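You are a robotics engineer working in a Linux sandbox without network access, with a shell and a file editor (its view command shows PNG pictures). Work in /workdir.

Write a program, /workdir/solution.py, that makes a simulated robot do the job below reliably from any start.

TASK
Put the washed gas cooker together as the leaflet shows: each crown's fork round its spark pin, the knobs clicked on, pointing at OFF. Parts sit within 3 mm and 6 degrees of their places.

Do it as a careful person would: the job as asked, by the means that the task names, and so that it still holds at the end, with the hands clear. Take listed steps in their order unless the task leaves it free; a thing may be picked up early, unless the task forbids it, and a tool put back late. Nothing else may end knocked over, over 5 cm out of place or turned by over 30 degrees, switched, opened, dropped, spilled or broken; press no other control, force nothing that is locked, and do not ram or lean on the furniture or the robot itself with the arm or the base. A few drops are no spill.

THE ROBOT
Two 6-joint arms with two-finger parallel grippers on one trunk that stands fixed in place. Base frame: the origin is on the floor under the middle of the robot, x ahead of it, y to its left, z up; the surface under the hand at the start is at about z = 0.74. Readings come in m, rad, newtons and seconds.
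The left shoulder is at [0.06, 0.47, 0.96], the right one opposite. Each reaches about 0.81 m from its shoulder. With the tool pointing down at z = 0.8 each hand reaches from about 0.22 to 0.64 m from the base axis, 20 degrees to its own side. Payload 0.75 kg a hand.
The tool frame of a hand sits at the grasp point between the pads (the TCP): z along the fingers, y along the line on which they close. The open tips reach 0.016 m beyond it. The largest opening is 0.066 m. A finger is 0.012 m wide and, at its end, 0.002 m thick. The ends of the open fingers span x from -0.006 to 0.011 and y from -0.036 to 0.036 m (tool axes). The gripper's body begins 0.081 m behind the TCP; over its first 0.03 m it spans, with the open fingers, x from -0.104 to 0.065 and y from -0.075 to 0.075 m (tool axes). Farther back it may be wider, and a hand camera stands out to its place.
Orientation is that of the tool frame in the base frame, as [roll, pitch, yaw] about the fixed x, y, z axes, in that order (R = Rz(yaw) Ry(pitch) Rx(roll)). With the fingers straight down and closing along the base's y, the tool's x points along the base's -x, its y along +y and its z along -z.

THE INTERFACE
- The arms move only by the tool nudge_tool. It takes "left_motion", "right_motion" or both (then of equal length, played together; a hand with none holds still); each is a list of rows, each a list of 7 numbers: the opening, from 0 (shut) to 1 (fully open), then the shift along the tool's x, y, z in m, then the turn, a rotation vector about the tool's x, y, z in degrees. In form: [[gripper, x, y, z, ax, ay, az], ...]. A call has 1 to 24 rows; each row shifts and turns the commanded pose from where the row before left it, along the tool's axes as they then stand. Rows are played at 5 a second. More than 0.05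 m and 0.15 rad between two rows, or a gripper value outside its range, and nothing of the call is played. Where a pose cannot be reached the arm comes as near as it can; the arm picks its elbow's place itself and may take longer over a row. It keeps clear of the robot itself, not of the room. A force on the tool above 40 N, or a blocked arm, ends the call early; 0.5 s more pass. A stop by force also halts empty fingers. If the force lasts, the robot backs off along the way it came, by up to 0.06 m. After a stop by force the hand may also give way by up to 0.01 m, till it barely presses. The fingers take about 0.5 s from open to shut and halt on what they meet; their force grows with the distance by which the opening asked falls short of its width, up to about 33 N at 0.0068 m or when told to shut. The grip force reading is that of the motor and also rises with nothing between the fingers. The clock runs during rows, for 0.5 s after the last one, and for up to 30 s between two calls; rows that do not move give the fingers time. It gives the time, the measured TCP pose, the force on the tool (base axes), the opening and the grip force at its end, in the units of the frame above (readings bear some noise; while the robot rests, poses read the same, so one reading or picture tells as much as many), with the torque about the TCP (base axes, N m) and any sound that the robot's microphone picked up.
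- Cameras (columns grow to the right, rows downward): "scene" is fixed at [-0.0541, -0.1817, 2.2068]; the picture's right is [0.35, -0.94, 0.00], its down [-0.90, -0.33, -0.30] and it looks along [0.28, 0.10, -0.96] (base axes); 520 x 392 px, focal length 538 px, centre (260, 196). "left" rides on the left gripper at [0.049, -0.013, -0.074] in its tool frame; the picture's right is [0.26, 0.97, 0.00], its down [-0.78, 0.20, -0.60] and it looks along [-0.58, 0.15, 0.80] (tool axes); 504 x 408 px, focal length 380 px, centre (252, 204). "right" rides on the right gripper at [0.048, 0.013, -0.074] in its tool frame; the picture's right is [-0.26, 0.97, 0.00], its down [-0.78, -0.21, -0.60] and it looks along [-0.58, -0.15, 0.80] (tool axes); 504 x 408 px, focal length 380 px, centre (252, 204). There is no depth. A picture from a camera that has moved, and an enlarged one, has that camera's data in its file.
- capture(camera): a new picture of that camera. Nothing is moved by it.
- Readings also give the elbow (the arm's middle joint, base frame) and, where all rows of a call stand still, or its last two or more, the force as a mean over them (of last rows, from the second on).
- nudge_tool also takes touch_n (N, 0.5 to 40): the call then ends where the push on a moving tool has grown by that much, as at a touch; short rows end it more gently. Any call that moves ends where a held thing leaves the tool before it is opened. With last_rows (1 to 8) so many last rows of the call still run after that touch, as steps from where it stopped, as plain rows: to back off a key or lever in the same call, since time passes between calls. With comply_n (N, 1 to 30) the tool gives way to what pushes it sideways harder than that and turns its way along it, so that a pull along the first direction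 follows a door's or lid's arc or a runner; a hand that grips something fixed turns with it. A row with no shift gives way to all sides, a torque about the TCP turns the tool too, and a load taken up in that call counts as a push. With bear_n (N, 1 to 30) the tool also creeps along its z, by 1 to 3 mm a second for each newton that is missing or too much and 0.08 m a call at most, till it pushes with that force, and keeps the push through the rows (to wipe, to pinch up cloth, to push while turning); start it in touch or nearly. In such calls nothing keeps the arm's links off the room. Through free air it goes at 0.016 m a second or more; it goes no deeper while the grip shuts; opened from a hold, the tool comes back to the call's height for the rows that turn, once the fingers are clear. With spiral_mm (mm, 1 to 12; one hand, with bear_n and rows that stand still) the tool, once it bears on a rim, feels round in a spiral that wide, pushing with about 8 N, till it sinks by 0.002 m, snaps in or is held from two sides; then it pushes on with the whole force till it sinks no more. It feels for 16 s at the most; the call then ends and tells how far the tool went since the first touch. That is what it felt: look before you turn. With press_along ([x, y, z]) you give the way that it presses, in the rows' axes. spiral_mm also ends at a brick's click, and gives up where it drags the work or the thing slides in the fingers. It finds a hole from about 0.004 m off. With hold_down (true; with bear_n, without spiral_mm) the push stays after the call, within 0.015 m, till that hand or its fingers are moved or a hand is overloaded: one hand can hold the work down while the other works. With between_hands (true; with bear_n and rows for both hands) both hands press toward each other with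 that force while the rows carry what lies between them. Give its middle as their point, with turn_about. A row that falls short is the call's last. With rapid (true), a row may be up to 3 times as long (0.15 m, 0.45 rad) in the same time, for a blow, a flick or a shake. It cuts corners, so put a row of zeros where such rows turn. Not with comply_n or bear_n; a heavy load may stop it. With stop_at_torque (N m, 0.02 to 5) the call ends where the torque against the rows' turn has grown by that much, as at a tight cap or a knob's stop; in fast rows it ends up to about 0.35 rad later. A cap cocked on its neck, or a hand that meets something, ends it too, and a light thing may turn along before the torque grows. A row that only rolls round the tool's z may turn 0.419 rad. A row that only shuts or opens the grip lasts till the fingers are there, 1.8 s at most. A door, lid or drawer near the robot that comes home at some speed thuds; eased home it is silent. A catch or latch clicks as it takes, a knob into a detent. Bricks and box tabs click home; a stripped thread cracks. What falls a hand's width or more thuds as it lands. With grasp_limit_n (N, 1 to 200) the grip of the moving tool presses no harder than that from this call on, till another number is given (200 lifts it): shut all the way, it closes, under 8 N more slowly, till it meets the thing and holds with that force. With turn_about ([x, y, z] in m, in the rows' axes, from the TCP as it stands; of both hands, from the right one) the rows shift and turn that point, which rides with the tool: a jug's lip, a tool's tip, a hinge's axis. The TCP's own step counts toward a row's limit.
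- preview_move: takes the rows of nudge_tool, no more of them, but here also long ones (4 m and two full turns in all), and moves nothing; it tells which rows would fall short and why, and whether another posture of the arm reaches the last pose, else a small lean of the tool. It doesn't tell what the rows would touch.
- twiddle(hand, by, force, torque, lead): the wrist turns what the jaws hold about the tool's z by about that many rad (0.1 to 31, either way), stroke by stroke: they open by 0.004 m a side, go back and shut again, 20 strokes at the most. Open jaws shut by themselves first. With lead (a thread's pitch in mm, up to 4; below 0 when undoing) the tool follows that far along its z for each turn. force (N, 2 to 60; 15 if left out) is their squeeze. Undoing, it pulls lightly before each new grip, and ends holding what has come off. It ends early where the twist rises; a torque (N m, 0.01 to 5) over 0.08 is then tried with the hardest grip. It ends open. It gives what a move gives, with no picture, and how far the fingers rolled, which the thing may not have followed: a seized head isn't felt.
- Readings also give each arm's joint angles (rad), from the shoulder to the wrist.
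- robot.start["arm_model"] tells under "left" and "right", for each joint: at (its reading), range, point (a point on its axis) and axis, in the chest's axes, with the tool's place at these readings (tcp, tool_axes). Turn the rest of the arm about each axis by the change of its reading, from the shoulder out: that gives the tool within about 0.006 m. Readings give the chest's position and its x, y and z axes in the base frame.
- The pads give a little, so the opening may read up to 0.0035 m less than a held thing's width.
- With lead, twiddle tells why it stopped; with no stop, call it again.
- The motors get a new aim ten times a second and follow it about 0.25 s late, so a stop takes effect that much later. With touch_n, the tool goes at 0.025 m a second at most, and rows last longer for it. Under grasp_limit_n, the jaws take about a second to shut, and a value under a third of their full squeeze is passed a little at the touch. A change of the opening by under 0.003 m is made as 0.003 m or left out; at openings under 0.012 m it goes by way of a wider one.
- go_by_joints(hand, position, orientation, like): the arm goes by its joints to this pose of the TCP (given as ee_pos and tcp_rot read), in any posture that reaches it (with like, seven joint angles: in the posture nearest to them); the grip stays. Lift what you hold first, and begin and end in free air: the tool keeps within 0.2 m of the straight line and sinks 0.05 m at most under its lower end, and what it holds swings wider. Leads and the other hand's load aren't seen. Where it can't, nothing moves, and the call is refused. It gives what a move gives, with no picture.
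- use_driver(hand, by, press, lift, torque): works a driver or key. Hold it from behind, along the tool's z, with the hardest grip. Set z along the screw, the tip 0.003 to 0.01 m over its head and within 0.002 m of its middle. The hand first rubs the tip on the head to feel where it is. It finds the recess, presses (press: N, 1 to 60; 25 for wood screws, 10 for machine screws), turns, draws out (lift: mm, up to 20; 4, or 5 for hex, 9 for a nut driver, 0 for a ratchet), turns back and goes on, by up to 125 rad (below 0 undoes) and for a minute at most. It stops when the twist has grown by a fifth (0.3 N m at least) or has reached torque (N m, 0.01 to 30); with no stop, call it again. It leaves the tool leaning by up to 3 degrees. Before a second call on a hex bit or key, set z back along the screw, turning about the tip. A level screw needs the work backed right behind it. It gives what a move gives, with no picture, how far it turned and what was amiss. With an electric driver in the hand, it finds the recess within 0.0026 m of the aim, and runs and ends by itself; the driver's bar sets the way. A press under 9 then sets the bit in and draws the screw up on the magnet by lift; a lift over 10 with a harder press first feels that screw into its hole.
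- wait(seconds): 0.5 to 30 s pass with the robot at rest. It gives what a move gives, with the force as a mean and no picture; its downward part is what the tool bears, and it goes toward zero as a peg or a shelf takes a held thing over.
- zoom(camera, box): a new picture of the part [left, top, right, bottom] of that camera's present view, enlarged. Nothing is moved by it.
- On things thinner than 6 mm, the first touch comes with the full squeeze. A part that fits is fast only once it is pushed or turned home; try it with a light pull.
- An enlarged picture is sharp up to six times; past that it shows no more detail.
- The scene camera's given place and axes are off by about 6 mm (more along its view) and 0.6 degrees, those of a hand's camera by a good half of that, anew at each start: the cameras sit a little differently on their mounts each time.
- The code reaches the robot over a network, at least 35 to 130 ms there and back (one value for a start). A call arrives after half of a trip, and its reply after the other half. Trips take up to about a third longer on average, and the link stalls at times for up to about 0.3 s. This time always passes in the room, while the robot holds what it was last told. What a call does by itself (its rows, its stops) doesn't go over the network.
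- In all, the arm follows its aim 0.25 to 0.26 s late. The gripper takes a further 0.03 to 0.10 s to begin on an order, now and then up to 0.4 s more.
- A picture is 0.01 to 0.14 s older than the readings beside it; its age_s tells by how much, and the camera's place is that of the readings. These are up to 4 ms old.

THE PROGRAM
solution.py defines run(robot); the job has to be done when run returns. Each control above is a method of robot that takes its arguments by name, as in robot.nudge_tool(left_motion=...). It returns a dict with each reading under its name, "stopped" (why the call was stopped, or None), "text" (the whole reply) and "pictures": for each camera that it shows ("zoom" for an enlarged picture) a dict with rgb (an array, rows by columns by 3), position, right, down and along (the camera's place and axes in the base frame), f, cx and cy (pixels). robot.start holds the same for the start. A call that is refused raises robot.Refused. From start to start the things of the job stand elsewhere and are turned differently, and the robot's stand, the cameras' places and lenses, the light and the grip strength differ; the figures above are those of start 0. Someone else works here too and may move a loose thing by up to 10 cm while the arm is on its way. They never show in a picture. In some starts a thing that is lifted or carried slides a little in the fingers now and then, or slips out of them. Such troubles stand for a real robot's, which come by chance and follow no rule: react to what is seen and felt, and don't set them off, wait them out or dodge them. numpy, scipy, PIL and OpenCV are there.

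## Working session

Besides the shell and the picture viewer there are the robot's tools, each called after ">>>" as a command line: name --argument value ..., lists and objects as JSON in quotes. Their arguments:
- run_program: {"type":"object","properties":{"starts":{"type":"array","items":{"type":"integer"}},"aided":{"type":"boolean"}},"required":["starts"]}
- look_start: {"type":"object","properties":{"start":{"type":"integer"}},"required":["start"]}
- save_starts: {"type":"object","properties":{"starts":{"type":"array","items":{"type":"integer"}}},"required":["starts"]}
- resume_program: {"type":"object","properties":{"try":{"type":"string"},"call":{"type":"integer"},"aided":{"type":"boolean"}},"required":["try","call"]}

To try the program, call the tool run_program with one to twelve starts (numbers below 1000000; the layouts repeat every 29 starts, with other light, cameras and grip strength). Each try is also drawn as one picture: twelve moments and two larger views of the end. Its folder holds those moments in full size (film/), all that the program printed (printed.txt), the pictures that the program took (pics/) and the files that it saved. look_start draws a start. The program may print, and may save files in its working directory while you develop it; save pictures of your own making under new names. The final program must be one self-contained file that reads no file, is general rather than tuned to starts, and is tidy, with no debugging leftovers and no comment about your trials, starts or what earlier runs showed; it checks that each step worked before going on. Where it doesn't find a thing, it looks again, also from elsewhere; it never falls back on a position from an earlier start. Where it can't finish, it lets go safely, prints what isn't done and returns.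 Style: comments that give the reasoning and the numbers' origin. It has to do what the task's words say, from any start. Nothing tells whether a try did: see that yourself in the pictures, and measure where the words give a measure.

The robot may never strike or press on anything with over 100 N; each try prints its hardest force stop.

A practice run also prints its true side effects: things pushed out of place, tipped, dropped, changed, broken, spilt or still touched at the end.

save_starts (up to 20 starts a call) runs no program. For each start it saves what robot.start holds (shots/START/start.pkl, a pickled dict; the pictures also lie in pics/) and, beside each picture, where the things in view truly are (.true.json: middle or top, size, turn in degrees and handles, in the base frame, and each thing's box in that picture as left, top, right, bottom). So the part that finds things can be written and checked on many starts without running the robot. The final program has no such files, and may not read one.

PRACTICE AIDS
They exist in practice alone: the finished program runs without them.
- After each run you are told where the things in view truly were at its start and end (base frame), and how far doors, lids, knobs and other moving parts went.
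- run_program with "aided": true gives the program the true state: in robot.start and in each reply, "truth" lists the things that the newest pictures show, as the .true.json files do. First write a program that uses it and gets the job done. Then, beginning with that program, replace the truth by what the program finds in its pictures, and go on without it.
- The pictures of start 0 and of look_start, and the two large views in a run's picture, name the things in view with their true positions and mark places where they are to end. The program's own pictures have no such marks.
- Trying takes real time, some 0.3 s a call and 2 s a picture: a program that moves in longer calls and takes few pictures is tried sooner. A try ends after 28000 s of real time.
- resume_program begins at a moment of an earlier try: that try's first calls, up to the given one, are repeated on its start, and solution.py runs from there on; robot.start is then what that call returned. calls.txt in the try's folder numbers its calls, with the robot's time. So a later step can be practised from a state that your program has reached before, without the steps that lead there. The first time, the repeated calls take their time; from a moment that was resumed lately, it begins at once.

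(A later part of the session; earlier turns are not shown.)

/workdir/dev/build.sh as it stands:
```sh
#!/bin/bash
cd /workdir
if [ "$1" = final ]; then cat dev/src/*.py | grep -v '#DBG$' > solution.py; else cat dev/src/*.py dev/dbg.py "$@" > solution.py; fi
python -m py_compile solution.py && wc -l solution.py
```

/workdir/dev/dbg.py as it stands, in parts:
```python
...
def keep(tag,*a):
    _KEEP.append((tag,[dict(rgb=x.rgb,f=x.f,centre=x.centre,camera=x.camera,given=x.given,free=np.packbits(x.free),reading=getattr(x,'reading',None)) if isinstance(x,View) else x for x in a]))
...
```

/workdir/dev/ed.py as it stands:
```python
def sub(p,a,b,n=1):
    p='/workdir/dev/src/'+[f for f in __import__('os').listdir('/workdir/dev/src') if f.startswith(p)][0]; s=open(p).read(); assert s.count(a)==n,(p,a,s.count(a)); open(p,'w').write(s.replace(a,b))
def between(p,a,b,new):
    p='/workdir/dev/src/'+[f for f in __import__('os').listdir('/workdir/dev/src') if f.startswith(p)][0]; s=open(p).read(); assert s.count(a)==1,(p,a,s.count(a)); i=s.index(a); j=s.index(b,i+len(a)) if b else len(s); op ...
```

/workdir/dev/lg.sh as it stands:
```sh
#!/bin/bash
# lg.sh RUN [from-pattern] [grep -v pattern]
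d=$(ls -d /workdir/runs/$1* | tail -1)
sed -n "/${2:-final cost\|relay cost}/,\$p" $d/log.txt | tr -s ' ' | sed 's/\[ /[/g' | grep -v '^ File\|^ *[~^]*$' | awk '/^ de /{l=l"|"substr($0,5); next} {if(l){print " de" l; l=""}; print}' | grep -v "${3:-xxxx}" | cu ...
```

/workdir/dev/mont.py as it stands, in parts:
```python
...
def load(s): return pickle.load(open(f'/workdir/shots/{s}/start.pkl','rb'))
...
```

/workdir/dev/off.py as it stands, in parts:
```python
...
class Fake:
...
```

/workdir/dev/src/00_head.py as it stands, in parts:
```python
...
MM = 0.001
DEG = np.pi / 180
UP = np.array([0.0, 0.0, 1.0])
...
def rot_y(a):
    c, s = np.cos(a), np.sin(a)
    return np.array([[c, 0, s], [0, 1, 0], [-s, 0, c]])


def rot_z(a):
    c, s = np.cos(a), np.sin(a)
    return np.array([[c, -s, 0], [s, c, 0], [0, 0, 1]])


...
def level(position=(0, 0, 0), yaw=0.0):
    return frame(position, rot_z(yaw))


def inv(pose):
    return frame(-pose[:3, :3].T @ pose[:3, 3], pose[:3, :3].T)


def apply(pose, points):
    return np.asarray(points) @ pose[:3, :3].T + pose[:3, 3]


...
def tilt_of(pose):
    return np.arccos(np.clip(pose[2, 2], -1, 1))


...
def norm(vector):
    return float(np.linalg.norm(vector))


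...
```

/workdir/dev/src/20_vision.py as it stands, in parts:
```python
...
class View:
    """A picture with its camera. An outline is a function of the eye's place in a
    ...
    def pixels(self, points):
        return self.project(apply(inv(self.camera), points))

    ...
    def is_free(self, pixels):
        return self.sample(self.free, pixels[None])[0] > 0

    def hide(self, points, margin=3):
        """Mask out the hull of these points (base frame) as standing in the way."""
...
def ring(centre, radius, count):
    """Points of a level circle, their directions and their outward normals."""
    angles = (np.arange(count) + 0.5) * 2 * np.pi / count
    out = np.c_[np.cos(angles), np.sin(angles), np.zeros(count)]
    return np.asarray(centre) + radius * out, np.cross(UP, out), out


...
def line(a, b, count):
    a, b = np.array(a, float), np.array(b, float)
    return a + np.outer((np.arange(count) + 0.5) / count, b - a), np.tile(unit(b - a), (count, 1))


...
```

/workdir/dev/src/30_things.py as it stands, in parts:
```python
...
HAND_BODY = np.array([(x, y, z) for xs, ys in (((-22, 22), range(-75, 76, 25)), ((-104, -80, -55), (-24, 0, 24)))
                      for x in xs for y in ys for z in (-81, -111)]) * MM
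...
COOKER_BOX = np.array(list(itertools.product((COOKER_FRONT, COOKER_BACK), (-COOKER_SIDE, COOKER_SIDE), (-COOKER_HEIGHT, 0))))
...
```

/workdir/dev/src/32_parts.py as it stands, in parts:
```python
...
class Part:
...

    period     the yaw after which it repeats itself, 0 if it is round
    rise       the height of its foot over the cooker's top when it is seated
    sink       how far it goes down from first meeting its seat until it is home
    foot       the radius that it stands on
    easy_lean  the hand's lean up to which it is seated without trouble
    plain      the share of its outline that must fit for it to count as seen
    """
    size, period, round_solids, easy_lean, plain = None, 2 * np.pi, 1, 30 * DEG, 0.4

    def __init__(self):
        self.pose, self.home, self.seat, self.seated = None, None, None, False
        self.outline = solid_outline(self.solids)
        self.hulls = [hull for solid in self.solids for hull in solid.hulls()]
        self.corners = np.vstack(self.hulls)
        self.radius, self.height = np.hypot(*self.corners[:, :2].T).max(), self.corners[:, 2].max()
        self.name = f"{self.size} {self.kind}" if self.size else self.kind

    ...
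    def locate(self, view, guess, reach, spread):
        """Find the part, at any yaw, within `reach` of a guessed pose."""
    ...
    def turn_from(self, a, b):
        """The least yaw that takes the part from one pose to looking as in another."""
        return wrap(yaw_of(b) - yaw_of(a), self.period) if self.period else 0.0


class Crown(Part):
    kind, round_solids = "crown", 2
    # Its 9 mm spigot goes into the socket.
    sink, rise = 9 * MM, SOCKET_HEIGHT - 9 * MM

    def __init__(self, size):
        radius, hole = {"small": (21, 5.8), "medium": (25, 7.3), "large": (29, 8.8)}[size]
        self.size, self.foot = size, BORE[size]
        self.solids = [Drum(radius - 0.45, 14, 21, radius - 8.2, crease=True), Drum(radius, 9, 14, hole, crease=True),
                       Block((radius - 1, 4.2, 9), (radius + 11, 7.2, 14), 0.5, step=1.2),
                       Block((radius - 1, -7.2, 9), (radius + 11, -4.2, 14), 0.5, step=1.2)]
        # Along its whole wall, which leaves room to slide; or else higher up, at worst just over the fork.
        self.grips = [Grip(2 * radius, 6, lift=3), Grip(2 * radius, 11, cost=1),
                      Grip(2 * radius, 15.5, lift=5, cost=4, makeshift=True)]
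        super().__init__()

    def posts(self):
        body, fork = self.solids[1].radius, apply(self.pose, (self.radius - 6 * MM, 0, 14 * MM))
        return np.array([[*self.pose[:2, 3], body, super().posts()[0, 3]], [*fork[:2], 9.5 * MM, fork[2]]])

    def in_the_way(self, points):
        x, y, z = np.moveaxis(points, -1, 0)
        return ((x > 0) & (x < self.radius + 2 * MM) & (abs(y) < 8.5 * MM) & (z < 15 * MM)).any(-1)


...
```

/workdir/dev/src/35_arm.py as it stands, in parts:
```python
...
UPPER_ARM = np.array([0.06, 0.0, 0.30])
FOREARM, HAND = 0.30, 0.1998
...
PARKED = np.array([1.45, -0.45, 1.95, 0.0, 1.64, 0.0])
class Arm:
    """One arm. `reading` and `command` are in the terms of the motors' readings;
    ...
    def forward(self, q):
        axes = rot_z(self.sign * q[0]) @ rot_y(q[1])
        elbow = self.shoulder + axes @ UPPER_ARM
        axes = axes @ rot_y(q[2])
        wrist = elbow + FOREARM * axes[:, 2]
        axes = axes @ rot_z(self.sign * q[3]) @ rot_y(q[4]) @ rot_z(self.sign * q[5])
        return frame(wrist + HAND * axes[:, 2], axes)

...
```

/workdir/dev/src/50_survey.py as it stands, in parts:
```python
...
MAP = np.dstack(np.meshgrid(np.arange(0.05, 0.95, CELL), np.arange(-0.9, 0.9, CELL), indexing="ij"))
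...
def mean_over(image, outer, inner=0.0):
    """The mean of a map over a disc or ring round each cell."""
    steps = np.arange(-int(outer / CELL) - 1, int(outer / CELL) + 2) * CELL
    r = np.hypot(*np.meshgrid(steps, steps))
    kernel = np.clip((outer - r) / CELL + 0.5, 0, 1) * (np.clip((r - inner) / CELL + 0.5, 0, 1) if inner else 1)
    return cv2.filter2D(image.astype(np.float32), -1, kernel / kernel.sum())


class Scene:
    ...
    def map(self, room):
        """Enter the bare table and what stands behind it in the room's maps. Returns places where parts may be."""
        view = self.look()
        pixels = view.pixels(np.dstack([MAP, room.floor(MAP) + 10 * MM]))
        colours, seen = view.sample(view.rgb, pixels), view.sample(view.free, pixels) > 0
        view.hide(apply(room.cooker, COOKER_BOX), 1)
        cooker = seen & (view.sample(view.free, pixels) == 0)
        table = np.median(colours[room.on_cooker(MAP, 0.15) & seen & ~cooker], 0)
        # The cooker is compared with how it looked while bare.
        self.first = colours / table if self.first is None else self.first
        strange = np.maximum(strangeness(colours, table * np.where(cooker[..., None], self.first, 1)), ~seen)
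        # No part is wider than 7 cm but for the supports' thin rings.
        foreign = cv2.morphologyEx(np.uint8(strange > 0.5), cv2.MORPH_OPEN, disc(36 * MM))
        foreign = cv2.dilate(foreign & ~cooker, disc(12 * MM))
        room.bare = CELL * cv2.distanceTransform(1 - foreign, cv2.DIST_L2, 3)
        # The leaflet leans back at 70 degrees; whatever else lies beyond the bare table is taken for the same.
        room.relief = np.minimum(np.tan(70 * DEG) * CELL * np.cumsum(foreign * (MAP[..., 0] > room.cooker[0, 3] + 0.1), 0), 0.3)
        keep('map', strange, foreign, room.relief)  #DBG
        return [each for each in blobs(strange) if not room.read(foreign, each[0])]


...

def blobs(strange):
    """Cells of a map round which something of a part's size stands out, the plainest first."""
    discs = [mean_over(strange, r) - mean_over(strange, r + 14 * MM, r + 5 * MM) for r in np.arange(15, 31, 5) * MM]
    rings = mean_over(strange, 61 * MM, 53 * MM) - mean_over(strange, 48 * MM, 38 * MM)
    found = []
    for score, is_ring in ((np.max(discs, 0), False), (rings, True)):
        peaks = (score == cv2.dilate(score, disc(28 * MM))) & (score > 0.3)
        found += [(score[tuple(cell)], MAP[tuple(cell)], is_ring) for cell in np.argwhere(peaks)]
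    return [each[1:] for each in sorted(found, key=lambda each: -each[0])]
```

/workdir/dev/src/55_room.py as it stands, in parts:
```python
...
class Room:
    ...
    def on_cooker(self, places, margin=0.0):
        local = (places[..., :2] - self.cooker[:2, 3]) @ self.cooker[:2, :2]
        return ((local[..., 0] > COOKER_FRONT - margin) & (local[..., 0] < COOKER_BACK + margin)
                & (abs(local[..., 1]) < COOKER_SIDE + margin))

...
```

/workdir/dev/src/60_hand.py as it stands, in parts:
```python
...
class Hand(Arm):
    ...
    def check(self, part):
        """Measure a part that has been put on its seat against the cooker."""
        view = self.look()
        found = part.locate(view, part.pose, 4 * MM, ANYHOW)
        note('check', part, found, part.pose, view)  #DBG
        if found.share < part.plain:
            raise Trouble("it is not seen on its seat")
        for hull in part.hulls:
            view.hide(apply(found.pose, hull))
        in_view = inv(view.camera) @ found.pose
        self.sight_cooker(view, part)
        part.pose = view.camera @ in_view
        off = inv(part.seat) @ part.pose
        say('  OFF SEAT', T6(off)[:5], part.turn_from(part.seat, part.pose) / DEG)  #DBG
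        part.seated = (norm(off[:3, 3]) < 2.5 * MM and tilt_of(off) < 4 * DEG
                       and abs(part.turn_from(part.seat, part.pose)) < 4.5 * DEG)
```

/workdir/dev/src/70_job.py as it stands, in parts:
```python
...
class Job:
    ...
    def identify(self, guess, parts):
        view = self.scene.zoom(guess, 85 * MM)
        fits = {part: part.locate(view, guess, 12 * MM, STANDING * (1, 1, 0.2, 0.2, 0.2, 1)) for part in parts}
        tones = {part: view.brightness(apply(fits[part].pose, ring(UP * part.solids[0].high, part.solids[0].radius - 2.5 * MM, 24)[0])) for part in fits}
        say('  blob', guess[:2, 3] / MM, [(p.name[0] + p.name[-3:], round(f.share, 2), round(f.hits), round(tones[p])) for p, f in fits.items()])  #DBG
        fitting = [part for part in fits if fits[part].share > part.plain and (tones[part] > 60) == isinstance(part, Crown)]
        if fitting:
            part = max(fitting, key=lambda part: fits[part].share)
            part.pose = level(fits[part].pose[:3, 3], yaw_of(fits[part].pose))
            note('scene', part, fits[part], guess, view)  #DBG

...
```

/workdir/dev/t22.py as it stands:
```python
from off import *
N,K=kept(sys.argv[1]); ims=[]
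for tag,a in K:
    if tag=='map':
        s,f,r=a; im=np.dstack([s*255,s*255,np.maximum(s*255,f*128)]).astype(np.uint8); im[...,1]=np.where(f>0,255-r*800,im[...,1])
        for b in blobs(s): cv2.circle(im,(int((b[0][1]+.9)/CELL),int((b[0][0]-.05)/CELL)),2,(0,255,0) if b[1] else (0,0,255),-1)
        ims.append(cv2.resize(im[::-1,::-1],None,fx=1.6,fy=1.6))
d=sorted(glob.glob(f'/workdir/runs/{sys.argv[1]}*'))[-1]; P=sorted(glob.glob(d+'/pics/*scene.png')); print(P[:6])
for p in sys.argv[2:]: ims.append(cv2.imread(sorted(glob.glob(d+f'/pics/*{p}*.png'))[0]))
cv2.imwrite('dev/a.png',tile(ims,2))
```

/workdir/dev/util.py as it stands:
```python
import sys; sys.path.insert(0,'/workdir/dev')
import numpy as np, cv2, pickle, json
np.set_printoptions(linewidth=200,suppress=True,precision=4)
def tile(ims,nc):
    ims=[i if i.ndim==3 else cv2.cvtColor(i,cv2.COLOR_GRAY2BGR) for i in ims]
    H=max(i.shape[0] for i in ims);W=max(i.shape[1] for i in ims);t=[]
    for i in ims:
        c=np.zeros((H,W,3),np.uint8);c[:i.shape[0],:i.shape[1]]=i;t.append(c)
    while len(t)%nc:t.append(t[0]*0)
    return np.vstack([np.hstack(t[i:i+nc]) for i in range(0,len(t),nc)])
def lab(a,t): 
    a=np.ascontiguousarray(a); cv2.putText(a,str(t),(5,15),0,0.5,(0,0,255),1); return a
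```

View /workdir/dev/a.png

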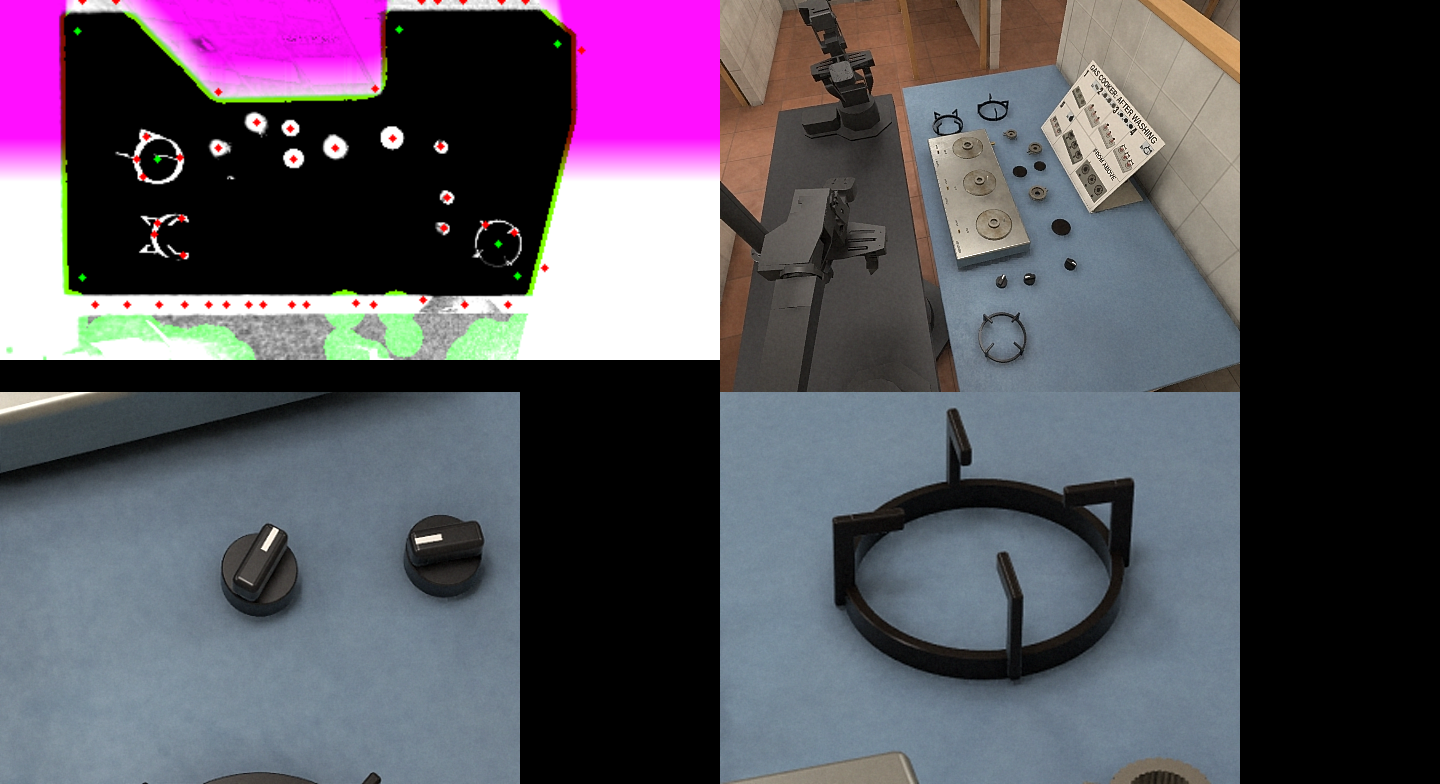

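```bash
cd /workdir; cat > dev/t23.py <<'EOF'
from off import *
L=[];C=[]
for s in range(29):
    th={}
    for c in ['scene','left','right']:
        for t in json.load(open(f'shots/{s}/pics/000_{c}.true.json'))['things']: th[(t['name'],tuple(t['centre']))]=t
    L.append(list(th.values())); st=pickle.load(open(f'shots/{s}/start.pkl','rb')); C.append((s,st['pictures']['scene']))
for k in range(29,39): C.append((k,pickle.load(open(f'runs/012_start{k}/data.pkl','rb'))[0][0]))
rob=Fake(st); arms=[Arm(rob,x) for x in('left','right')]
tot=np.zeros(3)
for s,p in C:
    v=View(p); eye=v.given[:3,3]; res=[]
    for li,th in enumerate(L):
        c=[t for t in th if 'cooker' in t['name']][0]; CK=level(c['centre'][:2]+[.798],(c['yaw']+90)*DEG)@level([.0125,0,0]); w=[1,1,1]
        for t in th:
            if 'cooker' in t['name'] or 'leaf' in t['name']: continue
            P=ring(t['centre'],min(t['size'][:2])/2*.8,12)[0]; px=v.pixels(P); fr=v.is_free(px).mean()
            R=P[:,None]+np.linspace(0,1,400)[:,None]*(eye-P)[:,None]*.6; Q=apply(inv(CK),R)
            ck=1-((Q>COOKER_BOX.min(0))&(Q<COOKER_BOX.max(0))).all(-1).any(1).mean(); hid=np.zeros(12,bool)
            for a in arms:
                T=a.forward(PARKED); wr=T[:3,3]-HAND*T[:3,2]; el=a.shoulder+rot_z(a.sign*PARKED[0])@rot_y(PARKED[1])@UPPER_ARM
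                S=np.vstack([line(a.shoulder-UP*.2,a.shoulder,6)[0],line(a.shoulder,el,10)[0],line(el,wr,10)[0],apply(T,HAND_BODY[::3])])
                hid|=(np.linalg.norm(R[:,::4,None]-S,axis=-1)<np.r_[[.05]*26,[.015]*(len(S)-26)]).any((1,2))
            w=np.minimum(w,[fr,ck,1-hid.mean()])
        res.append(w)
    res=np.array(res); tot+=(res<.5).sum(0)
    print(s,eye.round(2),round(np.arccos(-v.given[2,2])/DEG),round(p['f']),(res<.5).sum(0),res[s%29].round(1),end=' | ' if s%2==0 else '\n')
print(tot/len(C)/29)
EOF
python dev/t23.py
```

```text
0 [-0.05 -0.18  2.21] 17 538 [0 0 1] [1. 1. 1.] | 1 [0.25 0.1  1.92] 10 456 [0 0 0] [1. 1. 1.]
2 [ 0.22 -0.11  1.89] 13 361 [0 0 0] [1. 1. 1.] | 3 [ 0.24 -0.58  1.64] 37 344 [5 0 0] [1. 1. 1.]
4 [0.19 0.04 1.91] 8 385 [0 0 0] [1. 1. 1.] | 5 [ 0.2  -0.06  1.88] 14 460 [1 0 0] [1. 1. 1.]
6 [0.18 0.35 1.82] 18 419 [0 0 0] [1. 1. 1.] | 7 [ 0.21 -0.01  1.94] 8 420 [0 0 0] [1. 1. 1.]
8 [0.27 0.23 1.86] 11 399 [0 0 0] [1. 1. 1.] | 9 [ 0.17 -0.12  1.87] 15 324 [0 0 0] [1. 1. 1.]
10 [0.11 0.18 1.79] 21 387 [0 0 0] [1. 1. 1.] | 11 [ 0.11 -0.19  2.24] 15 538 [0 0 0] [1. 1. 1.]
12 [ 0.2  -0.37  1.82] 18 315 [0 0 0] [1. 1. 1.] | 13 [ 0.24 -0.15  1.99] 14 357 [0 0 0] [1. 1. 1.]
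14 [ 0.2  -0.01  1.86] 5 321 [0 0 0] [1. 1. 1.] | 15 [ 0.03 -0.02  2.22] 15 538 [0 0 0] [1. 1. 1.]
16 [0.23 0.21 1.87] 10 387 [0 0 0] [1. 1. 1.] | 17 [ 0.04 -0.09  2.23] 17 538 [0 0 0] [1. 1. 1.]
18 [ 0.18 -0.23  1.84] 14 301 [0 0 0] [1. 1. 1.] | 19 [ 0.22 -0.41  1.85] 22 354 [0 0 0] [1. 1. 1.]
20 [0.22 0.24 1.83] 14 367 [0 0 0] [1. 1. 1.] | 21 [ 0.2  -0.09  1.9 ] 11 428 [0 0 0] [1. 1. 1.]
22 [ 0.12 -0.1   2.22] 10 517 [0 0 0] [1. 1. 1.] | 23 [ 0.24 -0.07  1.87] 14 411 [0 0 0] [1. 1. 1.]
24 [0.17 0.15 1.87] 11 329 [0 0 0] [1. 1. 1.] | 25 [ 0.03 -0.15  2.25] 13 538 [0 0 0] [1.  1.  0.9]
26 [ 0.27 -0.22  1.85] 21 355 [12  0  0] [1. 1. 1.] | 27 [-0.04  0.03  2.16] 16 538 [0 0 0] [1.  1.  0.8]
28 [0.29 0.04 1.87] 11 420 [0 0 0] [1. 1. 1.] | 29 [ 0.11 -0.26  2.24] 16 518 [0 0 0] [1. 1. 1.]
30 [0.15 0.16 1.88] 15 439 [0 0 0] [1. 1. 1.] | 31 [-0.07  0.18  2.16] 19 530 [0 0 0] [1. 1. 1.]
32 [ 0.25 -0.26  1.85] 21 323 [3 0 0] [1. 1. 1.] | 33 [ 0.24 -0.02  1.92] 6 412 [0 0 0] [1. 1. 1.]
34 [ 0.1  -0.14  1.84] 23 491 [5 0 0] [1. 1. 1.] | 35 [ 0.16 -0.16  1.84] 13 318 [0 0 0] [1. 1. 1.]
36 [ 0.16 -0.27  1.91] 19 370 [0 0 0] [1. 1. 1.] | 37 [-0.01 -0.26  2.13] 25 538 [10  0  0] [1. 1. 1.]
38 [-0.03  0.06  2.21] 15 538 [1 0 0] [1. 1. 1.] | [0.0327 0.     0.0009]
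```

```bash
cd /workdir/dev; python - <<'EOF'
from ed import *
between('50','def blobs(strange):','    found = []','''def blobs(strange, shown):
    """Cells of a map round which something of a part's size stands out, the plainest first."""
    def mean(outer, inner=0.0):
        return mean_over(strange * shown, outer, inner) / np.maximum(mean_over(shown, outer, inner), 0.4)

    discs = [mean(r) - mean(r + 14 * MM, r + 5 * MM) for r in np.arange(15, 31, 5) * MM]
    rings = mean(61 * MM, 53 * MM) - mean(48 * MM, 38 * MM)
''')
sub('50',"(score > 0.3)","(score > 0.2)")
sub('50',"blobs(strange) if","blobs(strange, ~cooker | room.on_cooker(MAP)) if")
sub('50',"keep('map', strange, foreign, room.relief)","keep('map', strange, foreign, room.relief, ~cooker | room.on_cooker(MAP))")
sub('70','''        fits = {part: part.locate(view''','''        if not self.room.on_cooker(guess[:3, 3]):
            view.hide(apply(self.room.cooker, COOKER_BOX))
        keep('zoom', view, guess)  #DBG
        fits = {part: part.locate(view''')
sub('70',"fits[part].share > part.plain and","fits[part].share > 0.7 * part.plain and")
sub('60','''        part.seated = (norm(off[:3, 3]) < 2.5 * MM and tilt_of(off) < 4 * DEG
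                       and abs(part.turn_from(part.seat, part.pose)) < 4.5 * DEG)''','''        part.seated = (norm(off[:3, 3]) < 2.5 * MM and tilt_of(off) < 4 * DEG
                       and abs(part.turn_from(part.seat, part.pose)) < part.slack)''')
sub('32','''    """
    size, period, round_solids, easy_lean, plain = None, 2 * np.pi, 1, 30 * DEG, 0.4''','''    slack      the yaw from its seat that is accepted: 6 degrees less the measuring error
    """
    size, period, round_solids, easy_lean, plain, slack = None, 2 * np.pi, 1, 30 * DEG, 0.4, 4.5 * DEG''')
sub('32','''    # Its 9 mm spigot''','''    # Round the pin the fork has under 6 degrees of play; beside it, it would be over 15 off.
    slack = 9 * DEG
    # Its 9 mm spigot''')
EOF
sed -i 's/s,f,r=a;/s,f,r,sh=a;/; s/blobs(s)/blobs(s,sh)/' t22.py; cd ..; dev/build.sh
```

```text
1489 solution.py
```

>>> run_program --starts '[3,0]' --aided true

```text
start 3: the program ran to its end; ended at 442 s after 381 calls; force stops 0; side effects: none; picture: runs/020_start3/film.png
truly, at the start (base frame, m): table-top gas cooker middle [0.392, 0.108, 0.781], turned -90.0 degrees; large flame crown middle [0.591, 0.053, 0.75], turned -73.0 degrees; large flame cap middle [0.613, -0.086, 0.746], turned -177.0 degrees; round pot support middle [0.365, 0.467, 0.763], turned 176.0 degrees; small flame crown middle [0.582, 0.348, 0.75], turned 63.0 degrees; small flame cap middle [0.638, 0.17, 0.746], turned -71.0 degrees; round pot support middle [0.56, 0.509, 0.763], turned 132.0 degrees; medium flame crown middle [0.645, 0.249, 0.75], turned 115.0 degrees; medium flame cap middle [0.562, 0.163, 0.746], turned -105.0 degrees; round pot support middle [0.346, -0.352, 0.763], turned -12.0 degrees;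 gas knob middle [0.462, -0.224, 0.753], turned 86.0 degrees; gas knob middle [0.385, -0.212, 0.753], turned -45.0 degrees; gas knob middle [0.59, -0.211, 0.753], turned -145.0 degrees
truly, at the end (base frame, m): table-top gas cooker middle [0.392, 0.108, 0.781], turned -90.0 degrees; large flame crown middle [0.408, 0.273, 0.815], turned -87.0 degrees; large flame cap middle [0.402, 0.273, 0.826], turned -111.0 degrees; round pot support middle [0.365, 0.467, 0.763], turned 176.0 degrees; small flame crown middle [0.409, 0.109, 0.815], turned -88.0 degrees; small flame cap middle [0.403, 0.109, 0.826], turned -90.0 degrees; round pot support middle [0.56, 0.509, 0.763], turned 132.0 degrees; medium flame crown middle [0.411, -0.057, 0.815], turned -91.0 degrees; medium flame cap middle [0.406, -0.057, 0.826], turned -134.0 degrees; round pot support middle [0.346, -0.352, 0.763], turned -12.0 degrees; gas knob middle [0.462, -0.224, 0.753], turned 86.0 degrees; gas knob middle [0.385, -0.212, 0.753], turned -45.0 degrees; gas knob middle [0.59, -0.211, 0.753], turned -145.0 degrees; leaflet middle [0.814, 0.154, 0.873], turned -89.0 degrees
", line 1455, in run
    Job(robot).run()
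    ~~~~~~~~~~~~~~^^
  File "solution.py", line 1442, in run
    self.assign(parts)
    ~~~~~~~~~~~^^^^^^^
  File "solution.py", line 1397, in assign
    for part, side in zip(sorted(parts, key=lambda part: part.pose[1, 3]), sides):
                          ~~~~~~^^^^^^^^^^^^^^^^^^^^^^^^^^^^^^^^^^^^^^^^^
  File "solution.py", line 1397, in <lambda>
    for part, side in zip(sorted(parts, key=lambda part: part.pose[1, 3]), sides):
                                                         ~~~~~~~~~^^^^^^
TypeError: 'NoneType' object is not subscriptable

start 0: the program ran to its end; ended at 1242 s after 973 calls; force stops 4, the hardest at 68 N; side effects: none; picture: runs/020_start0/film.png
truly, at the start (base frame, m): table-top gas cooker middle [0.358, 0.0, 0.781], turned -90.0 degrees; large flame crown middle [0.544, -0.109, 0.75], turned -22.0 degrees; large flame cap middle [0.485, -0.363, 0.746], turned 89.0 degrees; round pot support middle [0.346, 0.387, 0.763], turned 28.0 degrees; small flame crown middle [0.551, 0.121, 0.75], turned -80.0 degrees; small flame cap middle [0.601, -0.247, 0.746], turned -162.0 degrees; round pot support middle [0.531, 0.388, 0.763], turned -135.0 degrees; medium flame crown middle [0.611, -0.009, 0.75], turned 31.0 degrees; medium flame cap middle [0.651, 0.092, 0.746], turned -85.0 degrees; round pot support middle [0.319, -0.402, 0.763], turned 3.0 degrees; gas knob middle [0.612, -0.384, 0.753], turned -3.0 degrees; gas knob middle [0.415, -0.566, 0.753], turned 19.0 degrees; gas knob middle [0.556, -0.315, 0.753], turned 49.0 degrees
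truly, at the end (base frame, m): table-top gas cooker middle [0.358, 0.0, 0.781], turned -90.0 degrees; large flame crown middle [0.374, 0.166, 0.815], turned -89.0 degrees; large flame cap middle [0.368, 0.166, 0.826], turned -160.0 degrees; round pot support middle [0.36, 0.014, 0.825], turned 7.0 degrees; small flame cap middle [0.371, 0.0, 0.826], turned -130.0 degrees; round pot support middle [0.37, 0.166, 0.821], turned 180.0 degrees; medium flame crown middle [0.376, -0.165, 0.815], turned -91.0 degrees; medium flame cap middle [0.37, -0.165, 0.826], turned -119.0 degrees; round pot support middle [0.372, -0.165, 0.821], turned -89.0 degrees; gas knob middle [0.266, 0.0, 0.813], turned -89.0 degrees; gas knob middle [0.267, -0.165, 0.813], turned -91.0 degrees; gas knob middle [0.265, 0.165, 0.813], turned -88.0 degrees
```

```bash
cd /workdir; grep "port" runs/020_start3/log.txt | head -7; dev/lg.sh 020_start0 "^pot support" " cooker \|^ de\|sink" | cut -c1-200 | head -150
```

```text
  blob [550. 504.] [('port', 0.55, 169, 22)]
  [9/c42] scene pot support share 0.55 hits 169 [-0.3  4.6 -0.4 -0.  -0.1 41.9]
  blob [354. 456.] [('port', 0.48, 136, 61)]
  blob [ 338. -348.] [('port', 0.53, 167, 68)]
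  blob [254. 692.] [('port', 0.07, 20, 138)]
  blob [870. 704.] [('port', 0.06, 19, 113)]
  blob [ 874. -100.] [('port', 0.06, 20, 94)]
pot support right final cost 0.2 lean 0 grip 0 t=514
 [87/c418] find pot support share 0.61 hits 115 [-0.6 -1.3 2.5 -0.6 -0.1 -0.5]
 at grasp [-0.7 -0. -0.2 -2.4 3.1 0. ] tip [-0.6 0.2 0.4]
 width 4.3 4.5
 [88/c431] held pot support share 0.63 hits 53 [0.5 -1.2 13.1 4.6 -5.2 -0.5]
 [89/c433] held pot support share 0.61 hits 51 [-0.3 -0.1 -1.8 -2. 2.8 0.1]
 [91/c438] held pot support share 0.64 hits 51 [1.2 0.4 2.5 1.9 -3.1 -0. ]
 hover [1. -0.7 15.2 2.5 -3.2 -0.2]
 mouth 7.87 [0.6 -1.4 13.6 2.6 -3. -0.3]
 [93/c445] check pot support share 0.61 hits 102 [0.6 -0.5 -3.8 1.9 -2.8 1.1]
 OFF SEAT [1.4 1.2 10.7 7.8 -1. ] 1.1
pot support right final cost 0.2 lean 0 grip 0 t=630
 [95/c447] find pot support share 0.39 hits 75 [0. 0.5 -0.7 -0. -0.4 -0.1]
TROUBLE pot support it is not where it was
 blob [382. -160.] [('port', 0.67, 213, 33)]
 [96/c451] scene pot support share 0.67 hits 213 [-0.2 -0.9 0.2 0. 0.1 2. ]
pot support right final cost 0.3 lean 0 grip 0 t=641
 [97/c453] find pot support share 0.61 hits 113 [-1. -0.8 1.4 -0.1 -0.3 -0.3]
 at grasp [0.7 -1.4 -0.6 -2. -0.3 0.1] tip [1. 0.1 0.6]
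 width 4.7 4.5
 [98/c464] held pot support share 0.62 hits 52 [0.6 0.8 8.8 3.5 3.2 -0.4]
 [99/c466] held pot support share 0.61 hits 51 [-0. 0. 0. 0. 0.2 -0.1]
 [101/c470] held pot support share 0.61 hits 53 [-1. 0.8 -0.1 -0.2 0.8 0.1]
 hover [0.5 0.8 12.4 -0.5 1.2 0.4]
 mouth 0.68 [0.1 -0.9 6.4 -1.1 1.6 0.7]
 [103/c482] check pot support share 0.34 hits 57 [2.7 -3.6 -2.2 2. 0.1 2.9]
TROUBLE pot support it is not seen on its seat
 blob [378. -160.] [('port', 0.68, 213, 33)]
 [104/c486] scene pot support share 0.68 hits 213 [3.4 -0.5 0.2 0. 0.1 2.5]
pot support right final cost 0.3 lean 0 grip 0 t=679
 [105/c488] find pot support share 0.73 hits 131 [-0.3 -1.4 2.6 -0.6 -1.2 -0.4]
 at grasp [1.3 -1.9 0.6 -1.7 -0.4 0.7] tip [1.8 0.2 -0.6]
 width 4.7 4.5
 [106/c499] held pot support share 0.61 hits 52 [-0.1 1. 0.4 -2.8 -1.5 -0.8]
 [107/c501] held pot support share 0.62 hits 52 [0.1 -0. -0.1 -0.2 -0. -0.1]
 [109/c505] held pot support share 0.60 hits 49 [-0.6 1.3 6.2 4.8 4.5 -0.6]
 hover [2.1 -1.4 19.2 4.5 5.2 -0.3]
 mouth 8.58 [2.5 1.2 14.3 3.9 5.5 0.3]
 [111/c513] check pot support share 0.40 hits 74 [-1. -3.5 -1.3 -1.6 -5.5 6.2]
TROUBLE pot support it is not seen on its seat
 blob [378. -160.] [('port', 0.68, 215, 32)]
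 [112/c517] scene pot support share 0.68 hits 215 [3.5 -0.8 0.2 0. 0.1 2.4]
pot support right final cost 0.3 lean 0 grip 0 t=714
 [113/c519] find pot support share 0.68 hits 123 [-0.6 -1.7 2.2 -0.6 -1. -0.5]
 at grasp [-1. -1. 0.2 -1.5 0. 0.1] tip [-0.3 1.1 -0.2]
 width 4.3 4.5
 [114/c531] held pot support share 0.60 hits 53 [-0. 1.4 6.5 2.5 2.1 -0.3]
 [115/c533] held pot support share 0.64 hits 59 [2.4 -3.3 -6.7 -6.5 -4.9 0. ]
 [117/c538] held pot support share 0.59 hits 54 [-0.2 0.6 -0.8 0.2 0.3 -0.2]
 hover [1.4 -0.9 12.8 -0. 0.7 0.4]
 mouth 1.94 [1.9 -0.8 7.7 -0.3 0.9 0.6]
 [119/c554] check pot support share 0.34 hits 65 [4.1 -3. -1. -2. 1.3 -0.2]
TROUBLE pot support it is not seen on its seat
 blob [378. -160.] [('port', 0.69, 218, 33)]
 [120/c558] scene pot support share 0.69 hits 218 [2.9 -0.4 0.3 0. 0.1 1.5]
pot support right final cost 0.3 lean 0 grip 0 t=757
 [121/c560] find pot support share 0.47 hits 86 [4.2 -1.6 -0.4 0.1 0.1 2.1]
 at grasp [0.4 1.8 -0.4 1.6 0.2 -0.1] tip [0.5 1.3 0.4]
 width 4.7 4.5
 [122/c571] held pot support share 0.54 hits 52 [-2. 3.6 2.9 1.8 -0.3 -0.2]
 [123/c574] held pot support share 0.58 hits 55 [-0.2 0.2 1.1 0.7 1.3 -0.2]
 [125/c579] held pot support share 0.51 hits 48 [0.5 -0.2 -0.3 -0.2 -0.5 0.3]
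 hover [-1.2 -1. 10.3 -0.1 -1. 0.4]
 mouth -0.59 [0.2 -0.1 5.2 0.5 -1.6 0.1]
 [127/c587] check pot support share 0.43 hits 78 [-3.8 2.8 -5.6 -2.6 5.9 87. ]
 OFF SEAT [2.6 -2.9 -0.4 4.9 2.7] -2.72
pot support left final cost 0.0 lean 0 grip 0 t=599
 [129/c590] find pot support share 0.65 hits 111 [0. -1.8 1.8 0.6 0.7 -0.3]
 at grasp [-1.6 0.8 0.5 -0. 3.6 0.3] tip [0.7 0.6 -0.3]
 width 4.3 4.5
 [130/c600] held pot support share 0.69 hits 56 [-0.2 0.5 3.5 0.7 -0.9 -0.4]
 [131/c602] held pot support share 0.61 hits 50 [0.5 -0.3 3.3 -2.8 -2. 0.7]
 [133/c606] held pot support share 0.59 hits 49 [-0.7 0.6 -3.7 3.3 2.3 -0.7]
 hover [1. -1.2 12. 3.4 2.5 -0.5]
 mouth -0.48 [-0.4 0. 5.3 4.2 2.8 -0.9]
 [135/c618] check pot support share 0.66 hits 106 [0.6 0.6 -3.4 -4.1 -2.8 0.1]
 OFF SEAT [0.3 -0.6 2.4 -0. 0.1] -0.52
pot support left final cost 0.0 lean 0 grip 0 t=830
 [137/c620] find pot support share 0.61 hits 103 [-0. 0.9 -1.6 0.1 0.5 -0.3]
 at grasp [-1.2 1.6 0.6 -0.3 1.8 -0.1] tip [1.7 0.7 -0.5]
 width 4.3 4.5
 [138/c630] held pot support share 0.57 hits 47 [-1.1 0.6 0.9 1.7 3.1 0.3]
 [139/c632] held pot support share 0.62 hits 52 [0.8 -0.5 4.4 -2.8 -4.8 0.1]
 [141/c637] held pot support share 0.62 hits 51 [0.1 0.1 0.8 0.3 -0.4 0. ]
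 hover [1.3 -0.8 15.5 0.1 -0. 0.1]
 mouth 2.89 [1.4 -0.9 8.6 0.8 0.4 0.2]
 [143/c647] check pot support share 0.50 hits 72 [-0.4 1.3 -1.4 -3.4 -4.3 87. ]
 OFF SEAT [1.1 -0.2 7.6 -2.3 -4.4] -2.66
pot support left final cost 0.0 lean 0 grip 0 t=860
 [145/c649] find pot support share 0.43 hits 74 [-1.3 -0.5 -0.1 0.4 0.6 -0.5]
 at grasp [-1.1 1. -0.4 -0.1 1.9 -0. ] tip [1.1 0.3 0.5]
 width 4.3 4.5
 [146/c660] held pot support share 0.56 hits 49 [2.5 2.4 -4.9 1.5 -2.4 -0. ]
 [147/c662] held pot support share 0.62 hits 56 [-0.5 -0.2 3.6 -2.5 2.7 -0. ]
 [149/c670] held pot support share 0.57 hits 51 [-0.1 0.1 0.2 0. 0. -0.1]
 hover [-1.3 -3.3 11.3 0.2 -0.4 -0. ]
 mouth -2.12 [0.7 0.7 3.6 1. -1.5 -0.4]
 [151/c683] check pot support share 0.70 hits 117 [-0.2 -1.3 -1.2 -0.5 1.3 -0.1]
 OFF SEAT [0.5 -0.2 2.7 0.7 0.3] -0.4
pot support left final cost 0.0 lean 0 grip 0 t=895
 [153/c685] find pot support share 0.56 hits 94 [0.6 0.2 -0.5 0.2 -0.2 -0.2]
 at grasp [-1.8 -0. -0.4 -0.4 1.2 0.1] tip [1.1 -1. 0.4]
 width 4.3 4.5
 [154/c695] held pot support share 0.61 hits 51 [-0.4 -0.3 3.9 -1.8 1.2 0.3]
 [155/c697] held pot support share 0.59 hits 50 [0.1 0. 0.7 -0.2 0. 0.1]
 [157/c702] held pot support share 0.56 hits 48 [0.8 0.8 -4. 2.6 -2.6 -0.2]
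 hover [1.4 0.5 5.6 3.1 -3. -0.1]
 mouth -2.5 [0. 0.1 3.3 3.4 -3.2 -0.2]
 [159/c712] check pot support share 0.60 hits 104 [0.2 -0.9 -4. -0.7 1.6 0. ]
 OFF SEAT [0.4 -0.2 -0. 3.4 0.8] -0.02
pot support left final cost 0.6 lean 15 grip 0 t=925
 [161/c714] find pot support share 0.68 hits 127 [-2.2 -4.3 1.4 0.8 0.6 -0.3]
 at grasp [-1.2 -0.7 0.6 -0.6 1.7 0.9] tip [0.8 -0.5 -0.3]
 width 4.3 4.5
 [162/c726] held pot support share 0.56 hits 49 [-0.9 0.4 0. 1.6 3.3 -0.1]
 [163/c728] held pot support share 0.62 hits 53 [0.1 -0.2 0.5 -0.1 -0.5 -0.2]
 [165/c734] held pot support share 0.51 hits 45 [0. -0. 0. -0.1 -0.2 -0.1]
 hover [2.2 -1.7 12.7 0.5 0.2 -0.5]
 mouth -3.54 [-2.6 2.2 2.2 1.5 1.3 -0.5]
 [167/c746] check pot support share 0.56 hits 100 [0.3 -0.4 0.1 -0.4 -0.6 -0.2]
 OFF SEAT [-1.8 1.4 2.9 0.7 0.5] -0.17
pot support left final cost 0.6 lean 15 grip 0 t=960
 [169/c748] find pot support share 0.59 hits 110 [-0.5 -0.5 0.1 -0.4 -0.6 -0.2]
 at grasp [-0.9 0.3 0.2 -0. 2.2 -0.5] tip [0.4 0. 0. ]
 width 4.3 4.5
 [170/c759] held pot support share 0.60 hits 52 [-0.3 -0.3 -1. 2. 3.9 0.4]
 [171/c761] held pot support share 0.66 hits 55 [0.2 -0. 1.2 -1. -0.8 0.2]
 [173/c765] held pot support share 0.49 hits 42 [-0.2 0.1 -2.1 1.2 1.3 -0.2]
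 hover [2.3 -0.1 11.8 2. 2. -0.8]
 mouth -3.66 [-0.8 1.9 2.1 2.8 2.7 -0.8]
 [175/c779] check pot support share 0.58 hits 106 [0.1 0. 0.6 -1. -0.4 0.1]
 OFF SEAT [-0.3 1.8 1.6 1.5 2.2] -0.16
knob right final cost 0.3 lean 0 grip 0 t=798
 [177/c782] find knob share 0.79 hits 129 [-5.9 3.6 4.1 -0.1 -0. -0.4]
knob right final cost 0.3 lean 0 grip 0 t=1002
 [178/c784] find knob share 0.87 hits 141 [-0.4 0.1 2.1 -0.9 0.2 -0.2]
 at grasp [0.3 -0.7 0.2 -1.5 -1. 0.1] tip [0.3 0.1 -0.3]
 width 10.9 11.4
 [179/c794] held knob share 0.88 hits 78 [2.6 -0.5 -1.2 0.1 1.9 -0.5]
 [180/c796] held knob share 0.88 hits 81 [-1. 0.6 -1.9 1.3 2.7 -0.4]
 [182/c801] held knob share 0.94 hits 86 [-0. -0. 0. -0. -0.1 -0.2]
 hover [0.4 1.2 17.6 -1.1 0.2 -0.1]
 mouth -4.04 [-0.5 -0.4 8. -2. 0.7 -0. ]
 press ['stopped', 'text', 'time', 'chest position', 'chest axes', 'heard', 'truth', 'pictures'] time: 1034.4
left_ee_pos: [0.0875, 0.2526, 1.0828]
left_tcp_rot: [3.128, 0.039, 1.691]
left_contact_force: [0.1, -3.4, 0.3]
left_mean force: [0.56, -3.1, 0.75]
left_moment: [-0.04, -0.01, 0.02]
left_w [-8.5 -10.2 35.5] [0.8 0.4 2.5 -1.4 0.2 -0.2]
```

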